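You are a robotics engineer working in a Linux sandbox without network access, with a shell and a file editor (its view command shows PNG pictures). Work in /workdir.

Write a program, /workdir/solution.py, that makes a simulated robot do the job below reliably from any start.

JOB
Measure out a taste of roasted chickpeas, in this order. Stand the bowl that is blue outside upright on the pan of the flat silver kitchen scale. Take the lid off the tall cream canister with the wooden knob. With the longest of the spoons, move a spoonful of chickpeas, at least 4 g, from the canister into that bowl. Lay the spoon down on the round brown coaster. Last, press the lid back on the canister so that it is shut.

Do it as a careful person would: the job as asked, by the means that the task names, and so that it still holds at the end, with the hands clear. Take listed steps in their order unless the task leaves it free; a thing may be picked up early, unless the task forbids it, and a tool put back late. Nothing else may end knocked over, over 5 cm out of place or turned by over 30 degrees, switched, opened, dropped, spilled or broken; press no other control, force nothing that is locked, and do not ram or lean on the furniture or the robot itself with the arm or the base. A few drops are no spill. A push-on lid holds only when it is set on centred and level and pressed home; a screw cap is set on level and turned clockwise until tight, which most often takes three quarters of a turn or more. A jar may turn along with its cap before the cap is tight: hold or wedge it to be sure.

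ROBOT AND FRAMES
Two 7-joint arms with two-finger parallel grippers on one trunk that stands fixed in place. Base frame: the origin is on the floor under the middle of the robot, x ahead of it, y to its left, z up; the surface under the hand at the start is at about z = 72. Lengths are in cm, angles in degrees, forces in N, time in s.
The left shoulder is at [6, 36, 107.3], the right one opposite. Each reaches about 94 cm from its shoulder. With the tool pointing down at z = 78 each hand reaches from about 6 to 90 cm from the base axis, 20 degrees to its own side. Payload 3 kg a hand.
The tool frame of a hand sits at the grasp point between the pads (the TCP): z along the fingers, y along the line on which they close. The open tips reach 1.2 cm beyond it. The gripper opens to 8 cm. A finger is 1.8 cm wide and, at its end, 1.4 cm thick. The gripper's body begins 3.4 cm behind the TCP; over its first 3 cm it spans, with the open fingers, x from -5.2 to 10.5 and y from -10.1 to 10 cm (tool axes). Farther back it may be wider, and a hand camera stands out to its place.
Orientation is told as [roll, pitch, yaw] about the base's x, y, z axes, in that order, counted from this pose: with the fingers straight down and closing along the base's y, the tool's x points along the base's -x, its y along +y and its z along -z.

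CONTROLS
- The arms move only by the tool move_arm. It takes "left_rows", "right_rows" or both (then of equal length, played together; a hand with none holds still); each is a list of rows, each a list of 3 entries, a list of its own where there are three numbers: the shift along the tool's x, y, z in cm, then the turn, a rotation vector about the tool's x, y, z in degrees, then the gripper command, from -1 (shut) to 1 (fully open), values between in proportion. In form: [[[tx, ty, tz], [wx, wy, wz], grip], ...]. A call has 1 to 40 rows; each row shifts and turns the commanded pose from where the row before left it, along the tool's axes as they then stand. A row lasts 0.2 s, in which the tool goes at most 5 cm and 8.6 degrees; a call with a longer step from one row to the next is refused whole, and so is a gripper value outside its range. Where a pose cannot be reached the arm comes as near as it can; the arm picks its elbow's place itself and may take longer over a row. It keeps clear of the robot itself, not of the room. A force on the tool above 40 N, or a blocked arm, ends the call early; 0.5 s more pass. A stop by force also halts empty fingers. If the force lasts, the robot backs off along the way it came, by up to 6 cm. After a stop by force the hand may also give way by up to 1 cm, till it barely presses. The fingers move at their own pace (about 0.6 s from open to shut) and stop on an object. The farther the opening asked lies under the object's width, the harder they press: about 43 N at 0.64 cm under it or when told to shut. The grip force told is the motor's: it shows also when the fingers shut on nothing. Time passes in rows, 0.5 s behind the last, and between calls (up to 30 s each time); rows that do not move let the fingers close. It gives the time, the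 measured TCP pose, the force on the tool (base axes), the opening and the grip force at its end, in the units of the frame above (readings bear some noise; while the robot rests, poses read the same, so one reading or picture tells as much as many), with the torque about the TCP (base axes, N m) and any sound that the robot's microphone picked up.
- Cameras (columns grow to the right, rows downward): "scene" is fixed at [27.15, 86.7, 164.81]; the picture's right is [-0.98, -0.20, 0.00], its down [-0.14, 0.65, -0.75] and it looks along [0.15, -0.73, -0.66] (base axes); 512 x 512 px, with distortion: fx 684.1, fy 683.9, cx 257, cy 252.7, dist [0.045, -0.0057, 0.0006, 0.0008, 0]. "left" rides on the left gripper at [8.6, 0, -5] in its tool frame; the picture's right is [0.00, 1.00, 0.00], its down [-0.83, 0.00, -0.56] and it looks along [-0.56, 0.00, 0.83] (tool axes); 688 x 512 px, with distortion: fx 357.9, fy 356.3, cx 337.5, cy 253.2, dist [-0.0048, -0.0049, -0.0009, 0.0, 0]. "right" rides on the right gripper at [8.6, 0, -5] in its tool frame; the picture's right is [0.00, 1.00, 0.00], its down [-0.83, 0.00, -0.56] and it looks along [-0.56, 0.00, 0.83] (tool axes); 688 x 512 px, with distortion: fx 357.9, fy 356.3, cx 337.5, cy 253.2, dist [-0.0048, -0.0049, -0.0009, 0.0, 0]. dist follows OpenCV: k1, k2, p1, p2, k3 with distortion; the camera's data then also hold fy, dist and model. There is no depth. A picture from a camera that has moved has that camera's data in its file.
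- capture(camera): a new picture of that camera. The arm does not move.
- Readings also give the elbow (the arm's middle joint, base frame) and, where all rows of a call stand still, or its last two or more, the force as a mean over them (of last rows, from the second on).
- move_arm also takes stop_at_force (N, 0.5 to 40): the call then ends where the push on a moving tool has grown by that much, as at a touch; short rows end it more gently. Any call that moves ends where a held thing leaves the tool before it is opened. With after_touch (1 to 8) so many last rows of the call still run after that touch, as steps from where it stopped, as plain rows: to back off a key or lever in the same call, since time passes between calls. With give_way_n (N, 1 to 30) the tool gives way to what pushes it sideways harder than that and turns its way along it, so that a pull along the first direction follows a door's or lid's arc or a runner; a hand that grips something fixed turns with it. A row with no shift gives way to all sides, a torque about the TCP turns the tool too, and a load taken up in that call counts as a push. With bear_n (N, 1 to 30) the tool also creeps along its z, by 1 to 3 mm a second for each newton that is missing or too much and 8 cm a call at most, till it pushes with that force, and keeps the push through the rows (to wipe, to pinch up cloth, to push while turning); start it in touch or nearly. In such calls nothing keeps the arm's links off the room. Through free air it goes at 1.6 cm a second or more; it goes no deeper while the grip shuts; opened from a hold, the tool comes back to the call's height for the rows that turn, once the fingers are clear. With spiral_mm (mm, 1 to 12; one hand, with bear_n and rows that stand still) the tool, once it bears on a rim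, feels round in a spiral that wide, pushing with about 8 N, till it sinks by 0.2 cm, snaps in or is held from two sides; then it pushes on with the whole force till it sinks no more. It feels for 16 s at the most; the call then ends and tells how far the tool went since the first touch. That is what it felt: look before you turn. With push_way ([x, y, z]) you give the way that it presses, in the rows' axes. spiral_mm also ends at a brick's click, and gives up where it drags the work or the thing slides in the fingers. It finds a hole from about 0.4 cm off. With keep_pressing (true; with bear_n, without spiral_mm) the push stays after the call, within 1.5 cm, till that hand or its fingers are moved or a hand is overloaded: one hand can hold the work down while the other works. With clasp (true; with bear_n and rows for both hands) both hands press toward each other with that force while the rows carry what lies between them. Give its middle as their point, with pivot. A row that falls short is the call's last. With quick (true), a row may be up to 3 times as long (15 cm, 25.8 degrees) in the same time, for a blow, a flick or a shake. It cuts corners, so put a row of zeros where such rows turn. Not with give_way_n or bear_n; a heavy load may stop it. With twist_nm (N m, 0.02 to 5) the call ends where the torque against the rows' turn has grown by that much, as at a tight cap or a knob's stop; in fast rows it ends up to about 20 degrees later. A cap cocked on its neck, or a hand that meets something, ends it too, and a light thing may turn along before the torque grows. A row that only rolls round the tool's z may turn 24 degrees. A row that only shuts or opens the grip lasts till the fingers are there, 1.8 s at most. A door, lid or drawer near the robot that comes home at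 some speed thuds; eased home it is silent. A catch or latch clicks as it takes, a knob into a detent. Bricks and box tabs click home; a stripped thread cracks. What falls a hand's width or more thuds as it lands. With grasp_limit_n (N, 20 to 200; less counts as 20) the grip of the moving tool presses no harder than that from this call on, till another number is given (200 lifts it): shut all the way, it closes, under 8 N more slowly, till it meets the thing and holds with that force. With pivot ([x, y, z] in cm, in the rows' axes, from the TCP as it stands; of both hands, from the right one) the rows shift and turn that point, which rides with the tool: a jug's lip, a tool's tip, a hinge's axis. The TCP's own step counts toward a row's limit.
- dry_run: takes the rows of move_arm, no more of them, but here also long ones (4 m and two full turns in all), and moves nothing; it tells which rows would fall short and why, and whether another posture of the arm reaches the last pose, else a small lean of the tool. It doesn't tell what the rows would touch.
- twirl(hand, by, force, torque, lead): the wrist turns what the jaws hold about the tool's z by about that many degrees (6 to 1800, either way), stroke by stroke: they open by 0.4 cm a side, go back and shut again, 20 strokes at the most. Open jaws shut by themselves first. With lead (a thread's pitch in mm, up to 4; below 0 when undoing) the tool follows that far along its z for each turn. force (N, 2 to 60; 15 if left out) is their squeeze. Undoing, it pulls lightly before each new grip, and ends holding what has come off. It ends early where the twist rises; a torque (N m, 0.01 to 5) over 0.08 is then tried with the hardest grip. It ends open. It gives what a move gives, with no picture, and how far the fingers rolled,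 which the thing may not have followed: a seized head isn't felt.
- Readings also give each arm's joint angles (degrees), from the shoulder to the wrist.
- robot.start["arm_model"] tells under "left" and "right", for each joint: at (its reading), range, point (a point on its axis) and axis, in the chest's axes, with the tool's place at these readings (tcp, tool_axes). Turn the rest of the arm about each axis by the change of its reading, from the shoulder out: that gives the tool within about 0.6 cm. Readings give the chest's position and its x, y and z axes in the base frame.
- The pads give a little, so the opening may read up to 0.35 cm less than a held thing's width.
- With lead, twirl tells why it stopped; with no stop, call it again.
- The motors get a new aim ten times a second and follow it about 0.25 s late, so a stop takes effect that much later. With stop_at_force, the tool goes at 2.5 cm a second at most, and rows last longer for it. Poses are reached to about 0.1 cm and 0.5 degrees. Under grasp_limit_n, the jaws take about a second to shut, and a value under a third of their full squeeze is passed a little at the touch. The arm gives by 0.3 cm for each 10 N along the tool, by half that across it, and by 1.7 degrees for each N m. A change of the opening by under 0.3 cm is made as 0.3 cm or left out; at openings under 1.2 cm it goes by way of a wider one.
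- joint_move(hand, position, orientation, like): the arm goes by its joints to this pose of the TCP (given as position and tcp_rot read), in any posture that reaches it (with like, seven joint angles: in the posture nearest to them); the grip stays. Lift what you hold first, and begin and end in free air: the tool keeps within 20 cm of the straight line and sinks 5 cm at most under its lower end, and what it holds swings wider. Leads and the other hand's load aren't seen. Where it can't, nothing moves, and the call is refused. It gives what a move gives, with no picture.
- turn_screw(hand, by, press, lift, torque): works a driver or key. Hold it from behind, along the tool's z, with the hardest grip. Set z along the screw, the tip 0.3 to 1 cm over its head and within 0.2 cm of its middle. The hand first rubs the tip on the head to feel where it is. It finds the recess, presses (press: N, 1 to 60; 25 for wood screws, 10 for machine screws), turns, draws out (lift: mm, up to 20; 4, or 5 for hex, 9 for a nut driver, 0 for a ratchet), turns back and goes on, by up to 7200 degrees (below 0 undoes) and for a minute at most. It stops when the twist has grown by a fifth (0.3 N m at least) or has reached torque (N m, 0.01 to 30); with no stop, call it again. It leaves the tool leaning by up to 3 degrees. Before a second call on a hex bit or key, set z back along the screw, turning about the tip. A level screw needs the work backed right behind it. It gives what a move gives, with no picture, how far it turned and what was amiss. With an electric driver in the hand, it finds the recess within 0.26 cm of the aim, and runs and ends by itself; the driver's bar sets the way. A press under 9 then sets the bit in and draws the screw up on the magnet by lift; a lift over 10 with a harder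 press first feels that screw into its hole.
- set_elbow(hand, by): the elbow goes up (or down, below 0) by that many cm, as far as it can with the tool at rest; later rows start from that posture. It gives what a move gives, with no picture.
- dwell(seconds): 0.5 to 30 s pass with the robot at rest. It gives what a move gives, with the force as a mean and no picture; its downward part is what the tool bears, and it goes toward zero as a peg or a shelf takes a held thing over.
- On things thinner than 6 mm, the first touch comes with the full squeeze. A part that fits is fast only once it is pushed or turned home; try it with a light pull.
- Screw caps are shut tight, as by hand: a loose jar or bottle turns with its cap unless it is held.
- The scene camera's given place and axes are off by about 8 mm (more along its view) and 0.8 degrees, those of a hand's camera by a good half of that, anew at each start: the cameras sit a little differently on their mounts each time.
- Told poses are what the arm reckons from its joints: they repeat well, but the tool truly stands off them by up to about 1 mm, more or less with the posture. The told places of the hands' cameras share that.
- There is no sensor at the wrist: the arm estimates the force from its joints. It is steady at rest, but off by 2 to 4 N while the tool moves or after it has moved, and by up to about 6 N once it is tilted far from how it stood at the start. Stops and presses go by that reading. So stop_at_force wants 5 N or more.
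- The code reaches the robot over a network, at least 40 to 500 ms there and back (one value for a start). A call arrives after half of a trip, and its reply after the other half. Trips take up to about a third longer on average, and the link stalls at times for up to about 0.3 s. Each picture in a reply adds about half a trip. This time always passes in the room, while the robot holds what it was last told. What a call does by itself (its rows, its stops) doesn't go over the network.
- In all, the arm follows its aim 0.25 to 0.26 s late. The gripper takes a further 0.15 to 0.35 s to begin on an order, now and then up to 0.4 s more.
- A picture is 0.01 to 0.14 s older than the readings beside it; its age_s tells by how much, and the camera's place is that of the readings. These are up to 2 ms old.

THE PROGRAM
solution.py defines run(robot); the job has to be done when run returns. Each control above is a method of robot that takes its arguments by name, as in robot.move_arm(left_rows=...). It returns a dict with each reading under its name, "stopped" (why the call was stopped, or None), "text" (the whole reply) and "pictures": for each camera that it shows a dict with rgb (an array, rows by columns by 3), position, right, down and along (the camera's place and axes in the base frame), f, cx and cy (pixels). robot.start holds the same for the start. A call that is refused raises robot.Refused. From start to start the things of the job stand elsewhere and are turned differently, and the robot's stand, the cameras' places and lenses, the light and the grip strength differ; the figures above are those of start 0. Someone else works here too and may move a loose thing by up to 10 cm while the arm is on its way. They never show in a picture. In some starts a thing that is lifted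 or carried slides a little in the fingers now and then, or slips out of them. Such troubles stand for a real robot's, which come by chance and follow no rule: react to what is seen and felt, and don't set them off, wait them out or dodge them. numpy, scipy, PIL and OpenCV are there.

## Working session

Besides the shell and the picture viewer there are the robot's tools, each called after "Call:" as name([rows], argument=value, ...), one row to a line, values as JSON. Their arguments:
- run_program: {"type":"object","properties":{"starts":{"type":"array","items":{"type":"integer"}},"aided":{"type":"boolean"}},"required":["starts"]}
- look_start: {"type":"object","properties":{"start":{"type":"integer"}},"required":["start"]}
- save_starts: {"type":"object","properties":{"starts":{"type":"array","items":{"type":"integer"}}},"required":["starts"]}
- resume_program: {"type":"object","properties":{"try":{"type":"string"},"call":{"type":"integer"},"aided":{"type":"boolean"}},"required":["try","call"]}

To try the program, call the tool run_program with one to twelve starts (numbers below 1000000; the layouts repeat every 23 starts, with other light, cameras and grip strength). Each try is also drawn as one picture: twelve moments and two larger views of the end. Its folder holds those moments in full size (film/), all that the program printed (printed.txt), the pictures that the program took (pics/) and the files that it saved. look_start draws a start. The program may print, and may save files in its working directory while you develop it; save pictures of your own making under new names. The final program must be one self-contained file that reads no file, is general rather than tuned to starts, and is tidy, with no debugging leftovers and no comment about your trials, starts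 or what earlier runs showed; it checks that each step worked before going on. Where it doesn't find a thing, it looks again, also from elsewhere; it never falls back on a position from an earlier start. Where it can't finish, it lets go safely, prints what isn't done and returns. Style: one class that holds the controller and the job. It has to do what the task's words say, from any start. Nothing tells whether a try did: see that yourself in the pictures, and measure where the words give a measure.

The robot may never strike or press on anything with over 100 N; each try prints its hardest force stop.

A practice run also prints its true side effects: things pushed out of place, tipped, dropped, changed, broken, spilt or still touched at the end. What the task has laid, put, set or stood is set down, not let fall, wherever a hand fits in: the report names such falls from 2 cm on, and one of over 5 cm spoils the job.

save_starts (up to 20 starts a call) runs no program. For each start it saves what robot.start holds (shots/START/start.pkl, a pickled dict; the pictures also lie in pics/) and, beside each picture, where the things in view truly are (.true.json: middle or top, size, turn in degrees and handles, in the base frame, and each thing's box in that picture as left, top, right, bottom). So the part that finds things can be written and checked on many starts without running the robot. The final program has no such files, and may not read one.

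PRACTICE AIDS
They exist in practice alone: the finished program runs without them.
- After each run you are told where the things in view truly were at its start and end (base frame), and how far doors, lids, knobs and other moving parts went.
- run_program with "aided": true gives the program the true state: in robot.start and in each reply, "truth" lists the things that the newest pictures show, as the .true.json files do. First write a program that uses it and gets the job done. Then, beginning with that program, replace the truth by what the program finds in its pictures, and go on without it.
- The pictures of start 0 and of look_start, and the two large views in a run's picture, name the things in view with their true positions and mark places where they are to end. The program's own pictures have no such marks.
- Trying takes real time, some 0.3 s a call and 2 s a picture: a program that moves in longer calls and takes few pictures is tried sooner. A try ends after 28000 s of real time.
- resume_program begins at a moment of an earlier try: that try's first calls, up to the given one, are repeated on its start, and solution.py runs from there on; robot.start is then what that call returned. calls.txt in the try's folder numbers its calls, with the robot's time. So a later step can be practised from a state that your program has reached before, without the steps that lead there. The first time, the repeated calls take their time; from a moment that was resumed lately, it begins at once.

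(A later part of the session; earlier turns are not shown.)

```bash
cd /workdir && cat src/c_plan.py
```

```text
    # ------------------------------------------------------------------ planning

    @staticmethod
    def posture(hand, poses):
        """With the elbow up: the wrist's place, the forearm's roll, the wrist's bend and its twist for tool poses."""
        across, along = poses[..., :3, 0], poses[..., :3, 2]
        wrist = flange = poses[..., :3, 3] - WRIST_BACK * along
        for _ in range(3):
            line = wrist - SHOULDER[hand]
            reach, line = np.sqrt(dot(line, line)), unit(line)
            cosine = (reach ** 2 + FOREARM ** 2 - UPPER_ARM ** 2) / (2 * reach * FOREARM)
            slope, under = np.arccos(np.clip(cosine, -1, 1)) + np.radians(12), unit(line * line[..., 2:] - (0, 0, 1))
            forearm = np.cos(slope) * line + np.sin(slope) * under
            outward = unit(forearm - dot(forearm, along) * along)
            wrist = flange - WRIST_ASIDE * outward
        inward = np.cos(slope) * under - np.sin(slope) * line
        angles = (np.arctan2(dot(np.cross(forearm, inward), along), dot(inward, along)),
                  np.arccos(np.clip(dot(forearm, along), -1, 1)),
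                  np.arctan2(dot(np.cross(outward, across), along), -dot(outward, across)))
        roll, bend, twist = np.degrees(angles)[..., 0]
        return Posture(wrist, roll, bend, WRIST_MIDDLE[hand] + wrap(twist - WRIST_MIDDLE[hand]))

    def arm_room(self, hand, poses):
        """Margin to the arm's full stretch, a straight wrist and the wrist's stop, all scaled as cm."""
        wrist, _, bend, twist = self.posture(hand, poses)
        stretch = UPPER_ARM + FOREARM - 0.5 - np.linalg.norm(wrist - SHOULDER[hand], axis=-1)
        return np.minimum.reduce([stretch, bend / 6, (WRIST_SWING - np.abs(twist - WRIST_MIDDLE[hand])) / 10])

    def clearance(self, points, ignore=()):
        """Distance from points to the nearest thing or clutter."""
        cells = (points - (AREA[0], AREA[2], TABLE + CELL / 2)) / CELL
        nearest = ndimage.map_coordinates(self.clutter, np.moveaxis(cells, -1, 0), order=1, mode="nearest")
        for name, pose in self.things.items():
            if name != self.held and name not in ignore:
                length, width, rounding, height = SOLID[name]
                local = place(inv(pose), points)
                side = np.hypot(*np.moveaxis(np.maximum(np.abs(local[..., :2]) - (length, width), 0), -1, 0)) - rounding
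                top = local[..., 2] - height
                gap = np.hypot(np.maximum(side, 0), np.maximum(top, 0)) + np.minimum(np.maximum(side, top), 0)
                nearest = np.minimum(nearest, gap)
        return nearest

    def upright(self, name):
        return levelled(self.things[name], self.things[name][2, 3])

    def ground(self, name, pose):
        """Height of the surface under a thing at this place."""
        if name == "lid" and (self.lid_is_on() or apart(pose, self.things["canister"]) < 3):
            return TABLE + LID_SEAT
        x, y, _ = np.abs(place(inv(self.things["scale"]), pose[:3, 3]))
        return TABLE + PAN[2, 3] * (name != "scale" and x < 11 and y < 8.5)

    def load(self):
        """Points of the held thing in the tool's frame."""
        return place(self.in_hand, BODY[self.held][::5]) if self.held else np.zeros((0, 3))

    def hand_room(self, hand, poses, ignore=(), load=np.zeros((0, 3))):
        wrist = self.clearance(self.posture(hand, poses).wrist[..., None, :], ignore)[..., 0] - 6.5
        return np.minimum(self.clearance(place(poses, np.vstack([HAND, load])), ignore).min(-1), wrist)

    def room(self, hand, poses, ignore=(), load=np.zeros((0, 3))):
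        return np.minimum(self.hand_room(hand, poses, ignore, load), self.arm_room(hand, poses))

    def effort(self, hand, poses):
        """A small cost for the wrist's turn from its present pose to each of these."""
        return np.abs(self.posture(hand, poses).twist - self.posture(hand, self.tool(hand)).twist) / 1500

    def roomiest(self, paths, ignore=(), cost=0.0):
        """Index of the best among paths of the working hand, an array of shape (paths, poses, 4, 4)."""
        hand, arm = self.hand_room(self.hand, paths, ignore).min(1), self.arm_room(self.hand, paths).min(1)
        strain = np.abs(self.posture(self.hand, paths).roll).max(1) / 250
        worth = merit(hand) + merit(arm) - strain ** 2 - self.effort(self.hand, paths[:, 0]) - cost
        best = np.argmax(worth + 10 * (np.minimum(hand, arm) > 0))
        if min(hand[best], arm[best]) < -0.5:
            raise RuntimeError(f"the {self.hand} hand has no room")
        return best

    def plan_transfer(self, name, grips, target, base):
        """Hand and grip with which a round thing is best brought to a target pose on the thing `base`."""
        plans = []
        for hand, grip in itertools.product(HANDS, grips):
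            picks = self.upright(name) @ HEADINGS @ grip
            room = self.room(hand, picks, (name,))
            there = self.room(hand, target @ HEADINGS @ grip, (name, base))
            twist = self.posture(hand, picks).twist[:, None] - self.posture(hand, target @ HEADINGS @ grip).twist
            worth = (merit(np.minimum(room[:, None], there)) - np.abs(twist) / 1000).max(1) - self.effort(hand, picks)
            best = worth.argmax()
            plans.append((worth[best] + 0.05 * (hand == self.hand), hand, HEADINGS[best] @ grip))
        return max(plans, key=lambda plan: plan[0])[1:]

    def spoon_room(self, hand, grips, name, path):
        """For each grip, the margin with which the hand leads the spoon along a path at a thing."""
        poses = self.things[name] @ HEADINGS[:, None, None] @ path[:, None] @ grips
        return self.room(hand, poses, ("spoon", "coaster")).min(1).max(0)

    def plan_spoon(self, grips, scooping):
        """Hand and grip for what the spoon has still to do, and whether it can be taken so where it lies."""
        plans = []
        for hand in HANDS:
            pick = self.room(hand, self.upright("spoon") @ grips, ("spoon", "coaster"))
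            work = rest = self.spoon_room(hand, grips, "coaster", SPOON_REST[None])
            if scooping:
                work = np.minimum(self.spoon_room(hand, grips, "canister", scoop_path(self.fill + DIG)[1:]),
                                  self.spoon_room(hand, grips, "bowl", POUR))
            for index, grip in enumerate(grips):
                worth = sum(weight * max(merit(room[index]) + (room[index] > LEAST_ROOM), floor)
                            for weight, room, floor in ((1.0, work, -np.inf), (0.6, pick, 0), (0.3, rest, 0)))
                plans.append((worth - 0.02 * index, hand, grip, pick[index] > LEAST_ROOM))
        return max(plans, key=lambda plan: plan[0])[1:]

    def any_spoon_grip(self):
        """Hand and grip with which the spoon is most easily taken up, just to move it."""
        rooms = np.array([self.room(hand, self.upright("spoon") @ CARRY_GRIPS, ("spoon", "coaster")) for hand in HANDS])
        hand, grip = np.unravel_index(np.argmax(merit(rooms) - 0.01 * np.arange(len(CARRY_GRIPS))), rooms.shape)
        return HANDS[hand], CARRY_GRIPS[grip]

    def spoon_space(self):
        """Points low over the table that the hand needs to take the spoon up and to lay it down."""
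        hand, grip, _ = self.plan_spoon(SCOOP_GRIPS, True)
        rests = self.things["coaster"] @ HEADINGS @ SPOON_REST @ grip
        poses = [self.upright("spoon") @ grip, rests[self.room(hand, rests, ("spoon", "coaster")).argmax()]]
        points = np.vstack(place(np.array(poses), HAND))
        return points[points[:, 2] < TABLE + 7]

    def pan_place(self):
        """The bowl's place on the pan: a little aside if it would crowd the spoon."""
        pan = self.things["scale"] @ PAN
        x, y, _ = place(inv(pan) @ self.things["spoon"], (-4.5, 0, 0))
        return pan @ shift(y=-1.5 * np.sign(y) if np.hypot(x, y) < 21 else 0.0)

    def free_place(self, next_hand, next_grip, reserved=None):
        """A pose on the bare table for the held thing, from which a hand can take it up again."""
        low, high = self.table_box
        spots = block((low[0], high[0]), (low[1], high[1]), (TABLE, TABLE), 2.5)
        spots = spots[self.clearance(spots + (0, 0, 0.5)) > SOLID[self.held][2] + 1]
        poses = (np.array([shift(*spot) for spot in spots])[:, None] @ HEADINGS[::2]).reshape(-1, 4, 4)
        points = place(poses, BODY[self.held][::5])
        room = np.minimum(points[..., :2] - low, high - points[..., :2]).min((1, 2)) + 3
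        room = np.minimum(room, 0.6 * self.clearance(points).min(1))
        if reserved is not None:
            gap = np.linalg.norm(poses[:, None, :2, 3] - reserved[:, :2], axis=2).min(1) - SOLID[self.held][2]
            room = np.minimum(room, np.maximum(gap, 0.6 + 0.05 * gap))
        cost = np.linalg.norm(poses[:, :2, 3] - self.things[self.held][:2, 3], axis=1) / 300
        keep = np.argsort(cost - merit(room))[:900]
        poses, tools = poses[keep], poses[keep] @ inv(self.in_hand)
        room = np.minimum.reduce([room[keep], self.room(self.hand, tools), self.room(next_hand, poses @ next_grip)])
        if not len(room) or room.max() < 0:
            raise RuntimeError(f"there is no free place for the {self.held}")
        return poses[np.argmax(merit(room) - cost[keep] - self.effort(self.hand, tools))]
```

```bash
cd /workdir && cat src/d_vision.py
```

```text
    # ------------------------------------------------------------------ seeing

    def snap(self, hand):
        """A new picture with its camera data and a mask of the fingers."""
        picture = self.robot.capture(camera=hand)["pictures"][hand]
        told = np.eye(4)
        told[:3] = np.column_stack([picture[key] for key in ("right", "down", "along", "position")])
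        told[:3, :3] = Rotation.from_matrix(told[:3, :3]).as_matrix()
        rgb = np.asarray(picture["rgb"], np.float32)
        view = {"hand": hand, "told": told, "camera": told @ self.mount_error[hand], "picture": picture,
                "log": np.log(cv2.GaussianBlur(rgb, (0, 0), 0.7) + 20), "hidden": np.zeros(rgb.shape[:2], np.uint8)}
        half = self.reading[hand + "_gripper_width"] / 2
        for side in (-1, 1):
            self.hide(view, view["hidden"], place(self.tool(hand), (FINGER + (0, half, 0)) * (1, side, 1)))
        return view

    @staticmethod
    def project(view, points, camera=None):
        local = place(inv(view["camera"] if camera is None else camera), points)
        lens = view["picture"]
        depth = np.maximum(local[..., 2], 0.5)
        x, y = local[..., 0] / depth, local[..., 1] / depth
        k1, k2, p1, p2, k3 = lens["dist"]
        r2 = np.minimum(x * x + y * y, 2.0)
        gain = 1 + r2 * (k1 + r2 * (k2 + r2 * k3))
        return np.stack([lens["cx"] + lens["f"] * (x * gain + 2 * p1 * x * y + p2 * (r2 + 2 * x * x)),
                         lens["cy"] + lens["fy"] * (y * gain + 2 * p2 * x * y + p1 * (r2 + 2 * y * y))], -1)

    def hide(self, view, mask, points):
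        hull = cv2.convexHull(np.round(self.project(view, points)).astype(np.int32))
        cv2.fillConvexPoly(mask, hull, 1)
        cv2.polylines(mask, [hull], True, 1, 7)

    def screened(self, view, name, top):
        """Mask of the fingers and of the things that may hide a thing whose top is at this height."""
        mask = view["hidden"].copy()
        for other, pose in self.things.items():
            if name not in (other, self.held) and (other == self.held or pose[2, 3] + SOLID[other][3] > top + 1):
                for part in SHAPES[other]:
                    self.hide(view, mask, place(pose, part[0]))
        return mask

    @staticmethod
    def sample(image, pixels, outside=0.0):
        pixels = pixels.astype(np.float32)
        return cv2.remap(image, pixels[..., 0], pixels[..., 1], cv2.INTER_LINEAR,
                         borderMode=cv2.BORDER_CONSTANT, borderValue=(outside,) * 4)

    @staticmethod
    def trace(flat, points, spacing):
        """Evenly spaced points on the hull of a flattened body, with outward normals."""
        corners = cv2.convexHull(flat.astype(np.float32), returnPoints=False)[:, 0]
        corners = np.append(corners, corners[0])
        sides = np.diff(flat[corners], axis=0)
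        lengths = np.linalg.norm(sides, axis=1) + 1e-9
        ends = np.cumsum(lengths)
        count = int(np.clip(ends[-1] / spacing, 24, 160))
        at = (np.arange(count) + 0.5) * ends[-1] / count
        side = np.searchsorted(ends, at)
        back = ((ends[side] - at) / lengths[side])[:, None]
        traced = points[corners[side]] * back + points[corners[side + 1]] * (1 - back)
        return traced, sides[side, ::-1] * (1, -1) / lengths[side, None], flat[corners].astype(np.float32)

    def outline(self, flatten, name, spacing):
        """For each part of a thing, the points and normals of its visible outline."""
        parts = SHAPES[name]
        traced = [self.trace(flatten(part[0]), part[0], spacing) for part in parts]
        result = []
        for index, (points, normals, _) in enumerate(traced):
            keep = np.ones(len(points), bool)
            if parts[index][3]:
                probes = flatten(points) + 0.3 * spacing * normals
                for other in traced[:index] + traced[index + 1:]:
                    keep &= [cv2.pointPolygonTest(other[2], tuple(map(float, p)), False) < 0 for p in probes]
            result.append((points[keep], normals[keep]))
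        return result

    def edges(self, view, name, pose, reach, hidden):
        """Search up to `reach` cm across a thing's outline for edges in the picture."""
        px_per_cm = view["picture"]["f"] / np.linalg.norm(pose[:3, 3] - view["camera"][:3, 3])
        span = int(np.clip(reach * px_per_cm, 3, 45))
        steps = np.arange(-span - 1, span + 2)
        found = []
        outline = self.outline(lambda points: self.project(view, place(pose, points)), name, 4.0)
        for index, (points, normals) in enumerate(outline):
            contrast = SHAPES[name][index][1]
            pixels = self.project(view, place(pose, points))
            seen = np.zeros(0, bool)
            if len(points):
                seen = self.sample(hidden, pixels[:, None] + normals[:, None] * [[-3], [3]], 1).max(1) == 0
            if not seen.any():
                continue
            points, normals, pixels = points[seen], normals[seen], pixels[seen]
            line = pixels[:, None] + steps[:, None] * normals[:, None]
            aside = normals[:, None, ::-1] * (1, -1)
            colours = sum(self.sample(view["log"], line + k * aside, np.nan) for k in (-1.5, 0, 1.5)) / 3
            drop, sharp = (np.nan_to_num((c[:, :-2] - c[:, 2:]) @ contrast) for c in (colours, np.exp(colours)))
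            if contrast is MIRROR:
                drop, sharp = np.maximum(drop, -0.6 * drop), np.maximum(sharp, -0.6 * sharp)
            inner = steps[2:-2]
            peak = (drop[:, 1:-1] >= drop[:, :-2]) & (drop[:, 1:-1] > drop[:, 2:])
            merit = peak * drop[:, 1:-1] * np.exp(-0.7 * (inner / span) ** 2)
            near = np.abs(inner - inner[merit.argmax(1), None]) <= 2
            rows, best = np.arange(len(points)), (near * sharp[:, 1:-1]).argmax(1)
            a, b, c = (sharp[rows, best + k] for k in range(3))
            offset = inner[best] + np.clip(0.5 * (c - a) / np.maximum(2 * b - a - c, 1e-6), -1, 1)
            found.append(np.c_[points, normals, pixels + offset[:, None] * normals,
                               merit.max(1) > 0.07, np.full(len(points), index)])
        return np.vstack(found) if found else np.zeros((0, 9))

    def misfit(self, view, pose, edges, camera=None):
        pixels = self.project(view, place(pose, edges[:, :3]), camera)
        return ((pixels - edges[:, 5:7]) * edges[:, 3:5]).sum(1)

    def fit(self, view, name, start, freedom, reach=0.8, pivot=np.eye(4)):
        """Refine a pose on the picture's edges.

        `freedom` tells how far each of the six coordinates of the frame `pivot` on the thing may be
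        off. Gives the pose, the share of the visible outline that lies on edges, and those edges.
        """
        basis = np.diag(freedom)[:, np.nonzero(freedom)[0]]
        hidden = self.screened(view, name, start[2, 3] + SOLID[name][3])
        px_per_cm = view["picture"]["f"] / np.linalg.norm(start[:3, 3] - view["camera"][:3, 3])

        def moved(x):
            return start @ pivot @ nudge(basis @ x) @ inv(pivot)

        x = np.zeros(basis.shape[1])
        for span in (reach, reach / 2, 0.2, 0.2):
            edges = self.edges(view, name, moved(x), span, hidden)
            strong = edges[edges[:, 7] > 0]
            if len(strong) < 20:
                return start, 0.0, strong
            width = max(0.6, 0.2 * span * px_per_cm)
            for _ in range(4):
                error = self.misfit(view, moved(x), strong)
                slope = np.column_stack([self.misfit(view, moved(x + step), strong) - error
                                         for step in 1e-3 * np.eye(len(x))]) / 1e-3
                weighted = slope.T / (1 + (error / width) ** 2)
                x = x - np.linalg.solve(weighted @ slope + 4 * np.eye(len(x)), weighted @ error + 4 * x)
        agree = (edges[:, 7] > 0) & (np.abs(self.misfit(view, moved(x), edges)) < max(1.2, 0.13 * px_per_cm))
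        parts = [agree[edges[:, 8] == index] for index in range(len(SHAPES[name]))]
        shares = [part.mean() for part in parts if len(part) >= 20] or [0.0]
        return moved(x), float(min(agree.mean(), np.mean(shares))), edges[agree]

    @staticmethod
    def floor_grid(cell, z):
        x, y = np.meshgrid(np.arange(AREA[0], AREA[1], cell), np.arange(AREA[2], AREA[3], cell), indexing="ij")
        return np.dstack([x, y, np.full_like(x, z)])

    def edge_maps(self, view, contrast, z, cell):
        """How well the picture, laid on a level plane, shows an edge in each of 16 directions."""
        pixels = self.project(view, self.floor_grid(cell, z))
        flat = self.sample(cv2.GaussianBlur(view["log"] @ np.float32(contrast), (0, 0), 0.7), pixels)
        seen = cv2.erode(1 - self.sample(view["hidden"], pixels, 1), np.ones((5, 5), np.uint8))
        dx, dy = (-cv2.Sobel(flat, cv2.CV_32F, axis, 1 - axis) / 4 for axis in (0, 1))
        size = np.hypot(dx, dy) + 1e-6
        strength = seen * size ** 2 / (size ** 2 + 0.15 ** 2)
        maps = []
        for angle in np.arange(16) * np.pi / 8:
            along = (np.float32(np.cos(angle)) * dx + np.float32(np.sin(angle)) * dy) / size
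            along = np.maximum(along, -0.85 * along if contrast is MIRROR else 0)
            maps.append(cv2.dilate(strength * along ** 4, np.ones((3, 3), np.uint8)))
        return maps

    def candidates(self, view, name, foot):
        """Likely poses of a thing that stands at height `foot`, from a search of the whole picture."""
        cell, pad = 0.25, 60
        layers = []
        for part, (points, normals) in zip(SHAPES[name], self.outline(lambda p: p[:, :2], name, 0.6)):
            if part[2] is not None:
                maps = [np.pad(m, pad) for m in self.edge_maps(view, part[1], foot + part[2], cell)]
                every = 1 + len(points) // 48
                layers.append((maps, points[::every], np.degrees(np.arctan2(*normals[::every, ::-1].T))))
        rows, cols = np.array(layers[0][0][0].shape) - 2 * pad
        best, best_yaw = np.zeros((2, rows, cols), np.float32)
        for yaw in range(0, 360, 3) if FREEDOM[name][5] else [0]:
            score = np.ones((rows, cols), np.float32)
            for maps, points, angles in layers:
                total = np.zeros_like(score)
                offsets = np.round(place(turn(z=yaw), points)[:, :2] / cell).astype(int) + pad
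                for (i, j), way in zip(offsets, np.round((angles + yaw) / 22.5).astype(int) % 16):
                    total += maps[way][i:i + rows, j:j + cols]
                score *= total / len(points)
            best_yaw[score > best] = yaw
            best = np.maximum(best, score)
        best = cv2.GaussianBlur(best, (0, 0), 0.7) ** (1 / len(layers))
        poses = []
        while len(poses) < 3 and best.max() > 0.25:
            i, j = np.unravel_index(best.argmax(), best.shape)
            pose = shift(AREA[0] + i * cell, AREA[2] + j * cell, foot) @ turn(z=best_yaw[i, j])
            poses.append((float(best[i, j]), pose))
            best[max(i - 12, 0):i + 13, max(j - 12, 0):j + 13] = 0
        return poses

    def identify(self, views):
        """Place each thing where the pictures agree best that it stands."""
        for name in ("bowl", "scale", "coaster", "spoon", "lid"):
            foot = TABLE + LID_SEAT * (name == "lid")
            finds = [find for view in views for find in self.candidates(view, name, foot)]
            merits = [sum(score ** 4 for score, other in finds if alike(pose, other, 3.0, 20.0)) for _, pose in finds]
            if max(merits, default=0) > 0.1:
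                leader = finds[np.argmax(merits)][1]
                self.things[name] = max((find for find in finds if alike(leader, find[1], 3.0, 20.0)),
                                        key=lambda find: find[0])[1]
        if "lid" in self.things:
            self.things["canister"] = self.things["lid"] @ shift(z=-LID_SEAT)

    def calibrate(self, views):
        """Correct both cameras' mounts, and the things' poses, so that all pictures agree."""
        names = [name for name in self.things if name != "canister"]
        spread = np.concatenate([(0.4, 0.4, 0.4, 0.3, 0.3, 0.3)] * 2 + [FREEDOM[name] for name in names])
        start, x = [np.eye(4), np.eye(4)] + [self.things[name] for name in names], np.zeros((spread > 0).sum())

        def poses(x):
            deltas = np.zeros(len(spread))
            deltas[spread > 0] = x * spread[spread > 0]
            return dict(zip([*HANDS, *names], (p @ nudge(d) for p, d in zip(start, deltas.reshape(-1, 6)))))

        def errors(x):
            now = poses(x)
            return np.concatenate([self.misfit(view, now[name], edges, view["told"] @ now[view["hand"]])
                                   for view, name, edges in seen] + [3 * x])

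        for reach in (2.0, 0.8):
            seen = []
            for view, name in itertools.product(views, names):
                _, support, edges = self.fit(view, name, self.things[name], FREEDOM[name] + reach * UPWARD, reach)
                if support > 0.5:
                    seen.append((view, name, edges))
            x = optimize.least_squares(errors, x, loss="soft_l1", f_scale=reach, max_nfev=12).x
            found = poses(x)
            self.mount_error = {hand: found.pop(hand) for hand in HANDS}
            self.things.update(found, canister=found["lid"] @ shift(z=-LID_SEAT))
            for view in views:
                view["camera"] = view["told"] @ self.mount_error[view["hand"]]

    @staticmethod
    def covered(view):
        """Where a picture shows something other than the dark, plain table."""
        colour = cv2.GaussianBlur(view["log"], (0, 0), 1.5)
        colour -= np.median(colour[view["hidden"] == 0], axis=0)
        mask = (colour.mean(2) > 0.7) | (np.abs(colour[..., 0] - colour[..., 1]) > 0.1)
        labels, _ = ndimage.label(1 - cv2.morphologyEx(np.uint8(mask), cv2.MORPH_CLOSE, np.ones((13, 13), np.uint8)))
        return np.uint8(labels != np.bincount(labels[labels > 0]).argmax())

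    def map_clutter(self, views):
        """Distance to whatever else stands around: the space through which no picture sees bare table."""
        cells = np.stack([self.floor_grid(CELL, TABLE + (k + 0.5) * CELL) for k in range(20)], 2)
        filled, empty = np.zeros((2, *cells.shape[:3]), int)
        for view in views:
            known = view["hidden"].copy()
            for name, pose in self.things.items():
                self.hide(view, known, place(pose, BODY[name]))
            pixels = self.project(view, cells).reshape(len(cells), -1, 2)
            seen, covered = (self.sample(mask, pixels).reshape(filled.shape) for mask in (1 - known, self.covered(view)))
            filled += seen & covered
            empty += seen & (1 - covered)
        labels, _ = ndimage.label((filled > 1) & (empty == 0))
        standing = np.isin(labels, labels[:, :, :2]) & (labels > 0)
        for level in range(1, cells.shape[2]):
            standing[..., level] |= standing[..., level - 1] & (empty[..., level] == 0)
        standing[0, 0, 0] = True
        standing = np.pad(standing, ((0, 0), (0, 0), (0, 8)))
        self.clutter = CELL * (ndimage.distance_transform_edt(~standing) - ndimage.distance_transform_edt(standing))
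```

```bash
cd /workdir && cat src/e_job.py
```

```text
    def fill_depth(self, view):
        """How far under the canister's rim its plain wall gives way to chickpeas."""
        canister, depths = self.things["canister"], np.arange(2.0, 9.0, 0.1)
        wall = np.array([lathe((5.1, CANISTER_HEIGHT - depth)) for depth in depths])
        eye = place(inv(canister), view["camera"][:3, 3])
        mouth = eye + (wall - eye) * (eye[2] - CANISTER_HEIGHT) / (eye[2] - wall[..., 2:])
        seen = np.hypot(mouth[..., 0], mouth[..., 1]) < 4.4
        red = view["log"][..., 0]
        grain = np.abs(cv2.GaussianBlur(red, (0, 0), 1.0) - cv2.GaussianBlur(red, (0, 0), 2.0))
        rough = (self.sample(grain, self.project(view, place(canister, wall))) * seen).sum(1) / (seen.sum(1) + 1e-6)
        return depths[np.argmax(rough > (rough.min() + np.percentile(rough, 75)) / 2)]

    def read_display(self, view):
        """The three digits that the scale shows, or NaN if they aren't clear."""
        x, y = np.mgrid[21:-21:-1, 49:-22:-1] / 16
        pixels = self.project(view, place(self.things["scale"] @ DISPLAY, np.dstack([x, y, 0 * x])))
        ink = -self.sample(np.float32(view["picture"]["rgb"]).mean(2), pixels)
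        match = np.array([cv2.matchTemplate(ink, digit, cv2.TM_CCOEFF_NORMED) for digit in DIGITS])
        match = np.array(np.split(match, 3, axis=2))
        row, column = np.unravel_index(match.max(1).sum(0).argmax(), match.shape[2:])
        match = match[..., row, column]
        return float(match.argmax(1) @ (100, 10, 1)) if match.max(1).min() > 0.8 else np.nan

    def look(self, name, askew=False):
        """Update a thing's pose from a new picture; gives the picture, or None if the thing isn't seen."""
        view, known = self.snap(self.hand), self.things[name]
        askew = askew and name != "spoon"
        freedom = FREEDOM[name] + (ASKEW if askew else ROLLED if name == "spoon" else UPWARD)
        finds = [(known, *self.fit(view, name, known, freedom))]
        if finds[0][2] < 0.7:
            for foot in {TABLE, TABLE + PAN[2, 3], self.ground(name, known)}:
                guesses = [guess for _, guess in self.candidates(view, name, foot)
                           if apart(guess, known) < 25 and self.ground(name, guess) == foot]
                finds += [(guess, *self.fit(view, name, guess, freedom)) for guess in guesses]
        guess, pose, support, edges = max(finds, key=lambda find: find[2] * min(len(find[3]), 100))
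        if support < (0.45 if guess is known else 0.6) or len(edges) < 36:
            return None
        if name == "spoon":
            pose = levelled(pose, guess[2, 3])
        elif not askew:
            pose[2, 3] = guess[2, 3]
        elif tilt(pose) < 6:
            foot = self.ground(name, pose)
            pose = levelled(pose, foot if abs(pose[2, 3] - foot) < 0.7 else pose[2, 3])
        if name == "lid" and self.lid_is_on() and pose[2, 3] == TABLE + LID_SEAT:
            self.things["canister"] = shift(*pose[:2, 3], TABLE)
        self.things[name] = pose
        return view

    def lookouts(self, point, heights):
        """Bring the camera over a point, to another side of it at each turn of the loop."""
        cost = np.zeros(len(HEADINGS))
        for height in heights:
            poses = shift(*point) @ HEADINGS @ shift(4, 6, height) @ turn(y=-20) @ turn(z=180) @ DOWN @ inv(CAMERA)
            best = self.roomiest(poses[:, None], cost=cost)
            cost += np.roll(0.5 * np.abs(np.linspace(-1, 1, len(cost))), best)
            self.travel(poses[best], *self.pace())
            yield

    def inspect(self, name, heights=(28, 32, 36), askew=False):
        """Look at a thing from above, from one side after another till it is seen; gives the picture."""
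        for _ in self.lookouts(place(self.things[name], (0, 0, SOLID[name][3])), heights):
            view = self.look(name, askew)
            if view:
                return view
        raise RuntimeError(f"the {name} is not to be seen")

    def find(self, name, askew=False):
        """Look for a thing from here and, if need be, from other places."""
        return self.look(name, askew) or self.inspect(name, askew=askew)

    def weigh(self):
        """The grams that the scale shows, or NaN if its display can't be read from any side."""
        for _ in self.lookouts(place(self.things["scale"] @ DISPLAY, (-4, 0, 0)), (26, 24, 28)):
            view = self.look("scale")
            grams = self.read_display(view) if view else np.nan
            if not np.isnan(grams):
                return grams
        return np.nan

    def survey(self):
        """Find all things with both cameras, calibrate these, and map the clutter."""
        views, self.things = [], {}
        for lap in range(3):
            for x, y, z, yaw, pitch in SURVEY:
                goals = {hand: self.stance(hand, x - 5 * lap, y + 5 * lap, z + 3 * lap, yaw, pitch) for hand in HANDS}
                self.play({hand: self.route(hand, [goals[hand]], far=True) for hand in HANDS})
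                views += [self.snap(hand) for hand in HANDS]
            self.identify(views)
            if len(self.things) == len(SHAPES):
                break
        else:
            raise RuntimeError("not found: " + ", ".join(set(SHAPES) - set(self.things)))
        self.calibrate(views)
        self.map_clutter(views)
        points = np.vstack([place(pose, BODY[name]) for name, pose in self.things.items()])
        points = points[points[:, 2] < TABLE + 2, :2]
        self.table_box = points.min(0), points.max(0)

    # ------------------------------------------------------------------ handling

    def take(self, name, plan):
        """Grasp a thing with the hand and grip that `plan` gives, and follow it if it is moved."""
        for _ in range(4):
            hand, grip = plan()
            self.use(hand)
            self.opening[hand] = GAP[name]
            planned = self.things[name]
            self.travel(shift(z=HOVER) @ self.upright(name) @ grip)
            self.find(name)
            if alike(planned, self.things[name], 1.5, 25) and self.descend(name, grip) and self.grasp(name):
                return
        raise RuntimeError(f"the {name} could not be grasped")

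    def descend(self, name, grip):
        """Lower the open fingers round a thing; False if it has gone or something is in the way."""
        goal = self.upright(name) @ grip
        self.travel(shift(z=HOVER - 3) @ goal)
        there = self.move([shift(z=3) @ goal], 0.5, stop_at_force=GUARD_N) and self.look(name)
        if there and alike(goal, self.upright(name) @ grip, 0.8, 5):
            goal = self.upright(name) @ grip
            goals = [shift(z=2) @ goal, shift(z=-0.5 * (name == "spoon")) @ goal]
            self.move(goals, 0.4, stop_at_force=5 if name == "spoon" else GUARD_N)
            short = self.tool()[2, 3] - goal[2, 3]
            if name == "spoon" and short < 2.2:
                self.things[name] = shift(z=max(short, 0)) @ self.things[name]
                self.rise(0.15)
                return True
            if short < 0.4:
                return True
        self.rise(HOVER - 3)
        self.find(name)
        return False

    def grasp(self, name):
        """Shut the fingers and note how the thing lies in them; False if they don't have it."""
        self.set_jaws(0.0)
        narrowest, widest = GRIP_WIDTH[name]
        if narrowest < self.reading[self.hand + "_gripper_width"] < widest:
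            view, known = self.snap(self.hand), self.things[name]
            pose, support, _ = self.fit(view, name, known, FREEDOM[name] + UPWARD)
            if support > 0.4:
                pose[2, 3] = known[2, 3]
                self.held, self.in_hand = name, inv(self.tool()) @ pose
                self.hold_bias = inv(self.fit_held(view, self.in_hand, SLIDE[name])[0]) @ self.in_hand
                return True
        self.set_jaws(GAP[name])
        self.rise(HOVER)
        self.find(name)
        return False

    def fit_held(self, view, in_hand, freedom):
        """Refine the held thing's pose in the tool's frame; gives it with its support in the picture."""
        pose, support, _ = self.fit(view, self.held, self.tool() @ in_hand, freedom, 0.5, inv(in_hand) @ PINCH)
        return inv(self.tool()) @ pose, support

    def check_hold(self):
        """See whether the held thing has swung or slid in the fingers, and allow for that."""
        view, slide = self.snap(self.hand), np.array(SLIDE[self.held])
        expected = self.in_hand @ inv(self.hold_bias)
        best = max(0.5, self.fit_held(view, expected, 0.01 * slide)[1] + 0.06)
        for x, y in SWINGS[self.held]:
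            pose, support = self.fit_held(view, swing(x, y) @ expected, slide)
            if support - abs(y) / 500 > best:
                best, self.in_hand = support - abs(y) / 500, pose @ self.hold_bias
        self.things[self.held] = self.tool() @ self.in_hand

    def holding(self, pose):
        """The tool pose that brings the held thing to a pose."""
        return pose @ inv(self.in_hand)

    def pace(self):
        """Step, turn and pivot for carrying what is held."""
        if self.laden:
            return 1.0, 3.0, place(self.in_hand, (6.4, 0, 1.4))
        if self.held:
            return 1.3 if self.held == "bowl" else 2.2, 5.5, self.in_hand[:3, 3]
        return ()

    def carry(self, pose, ignore=()):
        self.travel(self.holding(pose), *self.pace(), ignore=ignore)

    def best_heading(self, target, path=np.eye(4)[None], ignore=()):
        """The turn about a target's axis at which the held thing is best led along a path there."""
        return target @ HEADINGS[self.roomiest(self.holding(target @ HEADINGS[:, None] @ path), ignore)]

    def hover(self, base, aim, height, ignore=()):
        """Carry the held thing over the pose that `aim` gives on the thing `base`, and follow that if it is moved."""
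        for _ in range(4):
            planned, pose = self.things[base], aim()
            self.carry(shift(z=height) @ pose, ignore)
            self.check_hold()
            self.find(base)
            if alike(planned, self.things[base], 1.0, 10):
                pose = self.things[base] @ inv(planned) @ pose
                self.carry(shift(z=height) @ pose, ignore)
                return pose
        raise RuntimeError(f"the {base} does not stay in its place")

    def release(self):
        name, self.held = self.held, None
        self.set_jaws(GAP[name])
        self.go([shift(z=3) @ self.tool(), shift(z=HOVER) @ self.tool()], 1.5)

    def set_down(self, pose):
        """Lower the held thing from just above a pose till it rests there, and let go."""
        name, goal = self.held, self.holding(pose)
        beyond = 1.5
        if name == "spoon":
            # A spoon that droops far is pressed back up by its base, so that the hand stays off the table.
            beyond, goal = 0.0, goal @ swing(0, -max(np.degrees(np.arcsin(goal[2, 0])) - MOST_LEAN, 0))
        touched = not self.move([shift(z=1.3) @ goal, shift(z=-beyond) @ goal], 0.3, stop_at_force=6)
        if touched and self.tool()[2, 3] > goal[2, 3] + 1.2:
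            raise RuntimeError(f"something is in the way of the {name}")
        self.release()
        self.things[name] = levelled(pose, pose[2, 3])
        self.find(name, askew=True)

    def put_aside(self, next_hand, next_grip, reserved=None):
        pose = self.free_place(next_hand, next_grip, reserved)
        self.carry(shift(z=1.8) @ pose)
        self.check_hold()
        self.set_down(pose)

    # ------------------------------------------------------------------ the job

    def bowl_is_on_pan(self):
        return alike(self.things["bowl"], self.things["scale"] @ PAN, 2.6) and tilt(self.things["bowl"]) < 6

    def lid_is_on(self):
        return self.held != "lid" and alike(self.things["lid"], shift(z=LID_SEAT) @ self.things["canister"], 0.8)

    def stand_bowl(self):
        if not self.held and not self.bowl_is_on_pan():
            self.take("bowl", lambda: self.plan_transfer("bowl", RIM_GRIPS, self.pan_place(), "scale"))
            self.rise(3.4, 1.0)
            self.check_hold()
        if self.held:
            self.set_down(self.hover("scale", lambda: self.best_heading(self.pan_place(), ignore=("scale",)), 1.8))
        if not self.spoonfuls:
            self.empty_grams = self.weigh()
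        if not self.bowl_is_on_pan():
            raise RuntimeError("the bowl does not stand upright in the middle of the pan")

    def take_lid(self):
        seat = shift(z=LID_SEAT) @ self.things["canister"]
        self.take("lid", lambda: self.plan_transfer("lid", [KNOB_GRIP], seat, "canister"))
        self.rise(2.5, 0.4)
        self.check_hold()

    def open_canister(self):
        if not self.held and self.things["lid"][2, 3] > TABLE + 5:
            self.take_lid()
            if self.last_sound != "pop" and not self.look("canister"):
                self.set_down(levelled(self.things["lid"], TABLE + LID_SEAT))
                raise RuntimeError("the lid did not come off")
        if self.held:
            self.put_aside(self.hand, inv(self.in_hand), self.spoon_space())
        self.fill = self.fill_depth(self.inspect("canister", (21, 26, 31)))

    def take_spoon(self, scooping):
        """Get the spoon into a hand that can do what is left, by way of the table if need be."""
        grips = SCOOP_GRIPS if scooping else np.vstack([SCOOP_GRIPS, CARRY_GRIPS[::2]])

        def plan():
            hand, grip, self.good_grip = self.plan_spoon(grips, scooping)
            return (hand, grip) if self.good_grip else self.any_spoon_grip()

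        for _ in range(3):
            if self.held:
                self.put_aside(*self.plan_spoon(grips, scooping)[:2])
            self.take("spoon", plan)
            self.rise(3.0, 1.0)
            self.check_hold()
            if self.good_grip:
                return
        raise RuntimeError("the spoon's handle is blocked")

    def lead_spoon(self, poses, step, spin, **options):
        return self.move(self.holding(poses), step, spin, place(self.in_hand, SPOON_TIP[:3, 3]), **options)

    def scoop(self):
        path = scoop_path(self.fill + DIG + 0.4 * self.spoonfuls)
        level = self.hover(
            "canister", lambda: self.best_heading(self.things["canister"], path, ("canister",)) @ path[-1], 0.5)
        path = level @ inv(path[-1]) @ path
        entered = self.lead_spoon(path[:1], 1.0, 6.0) and self.lead_spoon(path[1:2], 0.5, 3.0, stop_at_force=GUARD_N)
        if entered:
            self.lead_spoon(path[2:5], 0.4, 3.0, stop_at_force=10)
        if not entered or not self.lead_spoon(path[5:], 0.4, 3.0, stop_at_force=10):
            self.rise(self.fill + DIG + 3, 1.0)
            raise RuntimeError("the spoon met something in the canister")
        self.laden = True
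        self.check_hold()
        self.lead_spoon(path[-1:], 0.5, 3.0)

    def pour(self):
        level = self.hover("bowl", lambda: self.best_heading(self.things["bowl"], POUR) @ POUR[0], 3.0)
        path = level @ inv(POUR[0]) @ POUR
        poured = self.lead_spoon(path, 0.6, 4.0, stop_at_force=GUARD_N)
        if poured:
            self.lead_spoon(np.array([shift(z=0.8) @ path[-1], path[-1]] * 2), 1.0, 4.0)
        self.stay(3)
        self.rise(7.0)
        self.laden, self.grams = False, None
        self.spoonfuls += 1
        if not poured:
            raise RuntimeError("the spoon met something in the bowl")

    def enough_served(self):
        """Whether the scale shows enough; if it can't be read, a second spoonful makes sure."""
        if self.grams is None:
            self.grams = self.weigh() - self.empty_grams
        return self.spoonfuls > 1 if np.isnan(self.grams) else self.grams >= WANTED_GRAMS

    def serve(self):
        while not self.enough_served():
            if self.spoonfuls >= MOST_SPOONFULS:
                raise RuntimeError(f"only {self.grams:.0f} g are in the bowl")
            if not (self.held and self.good_grip):
                self.take_spoon(True)
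            if not self.laden:
                self.scoop()
            self.pour()

    def spoon_is_on_coaster(self):
        points = place(inv(self.things["coaster"]) @ self.things["spoon"], [(0, 0, 0), (6.4, 0, 0)])
        return not self.held and np.linalg.norm(points, axis=1).max() < 4.7

    def rest_spoon(self):
        rest = SPOON_REST[None]
        if not self.spoon_is_on_coaster():
            if not self.held or self.spoon_room(self.hand, inv(self.in_hand)[None], "coaster", rest) < LEAST_ROOM:
                self.take_spoon(False)
            self.set_down(self.hover(
                "coaster", lambda: self.best_heading(self.things["coaster"], rest, ("coaster",)) @ SPOON_REST, 3.0))
        self.find("coaster")
        if not self.spoon_is_on_coaster():
            raise RuntimeError("the spoon does not lie on the coaster")

    def shut_canister(self):
        if not self.held:
            self.take_lid()
        seat = self.hover("canister", lambda: self.best_heading(shift(z=LID_SEAT) @ self.things["canister"],
                                                                ignore=("canister",)), 4.5)
        self.last_sound = None
        self.move([shift(z=3) @ self.holding(seat), shift(z=-0.6) @ self.holding(seat)], 0.25, stop_at_force=8)
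        if self.things["lid"][2, 3] > seat[2, 3] + 0.6:
            self.stay(5, bear_n=12, spiral_mm=7)
        self.stay(8, bear_n=20 if self.last_sound == "snap" else 30)
        self.release()
        self.find("lid", askew=True)
        if self.last_sound != "snap" or not self.lid_is_on():
            raise RuntimeError("the lid has not snapped shut")

    def withdraw(self):
        """Set down what is still held and take the hand away."""
        if self.held:
            self.put_aside(self.hand, inv(self.in_hand))
        if self.clutter is not None:
            self.park()

    def recover(self, trouble):
        """Get the hand clear after a mishap, and see where a thing that slipped out has come to lie."""
        if "out of reach" in trouble and not self.laden and self.held != "bowl":
            self.unwind()
        elif self.held:
            self.rise(2.0, 1.0)
        elif self.tool()[2, 3] < TABLE + 22 or self.lost:
            if self.lost == "bowl" and self.reading[self.hand + "_gripper_width"] > 0.2:
                sink = max(self.things["bowl"][2, 3] - TABLE - 2.4, 0.1)
                self.move([shift(z=-sink) @ self.tool()], 0.4, stop_at_force=5)
            self.set_jaws(max(self.opening[self.hand], GAP["spoon"]))
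            self.rise(8.0, 1.5)
        if self.lost:
            pose = self.things[self.lost]
            self.things[self.lost] = levelled(pose, self.ground(self.lost, pose))
            self.find(self.lost, askew=True)
            self.lost = None

    def attempt(self, step):
        """Do a step, and again after a mishap; False if it fails each time."""
        trouble = ""
        for _ in range(6):
            try:
                if trouble:
                    self.recover(trouble)
                step()
                return True
            except (RuntimeError, self.robot.Refused) as error:
                trouble = f"Trouble: {error}."
                print(trouble)
        return False

    def run(self):
        steps = [(self.survey, "find the things"), (self.stand_bowl, "stand the bowl on the scale"),
                 (self.open_canister, "take the lid off"), (self.serve, "spoon the chickpeas into the bowl"),
                 (self.rest_spoon, "lay the spoon on the coaster"), (self.stand_bowl, "leave the bowl on the scale"),
                 (self.shut_canister, "press the lid on"), (self.withdraw, "take the hand away")]
        while steps and self.attempt(steps[0][0]):
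            steps.pop(0)
        if steps:
            self.attempt(self.withdraw)
            print("Not done: " + ", ".join(words for _, words in steps[:-1] or steps) + ".")
        elif np.isnan(self.grams):
            print("Done, but the weight of the chickpeas could not be read.")
        else:
            print(f"Done, with {self.grams:.0f} g of chickpeas in the bowl.")


def run(robot):
    TasteJob(robot).run()
```

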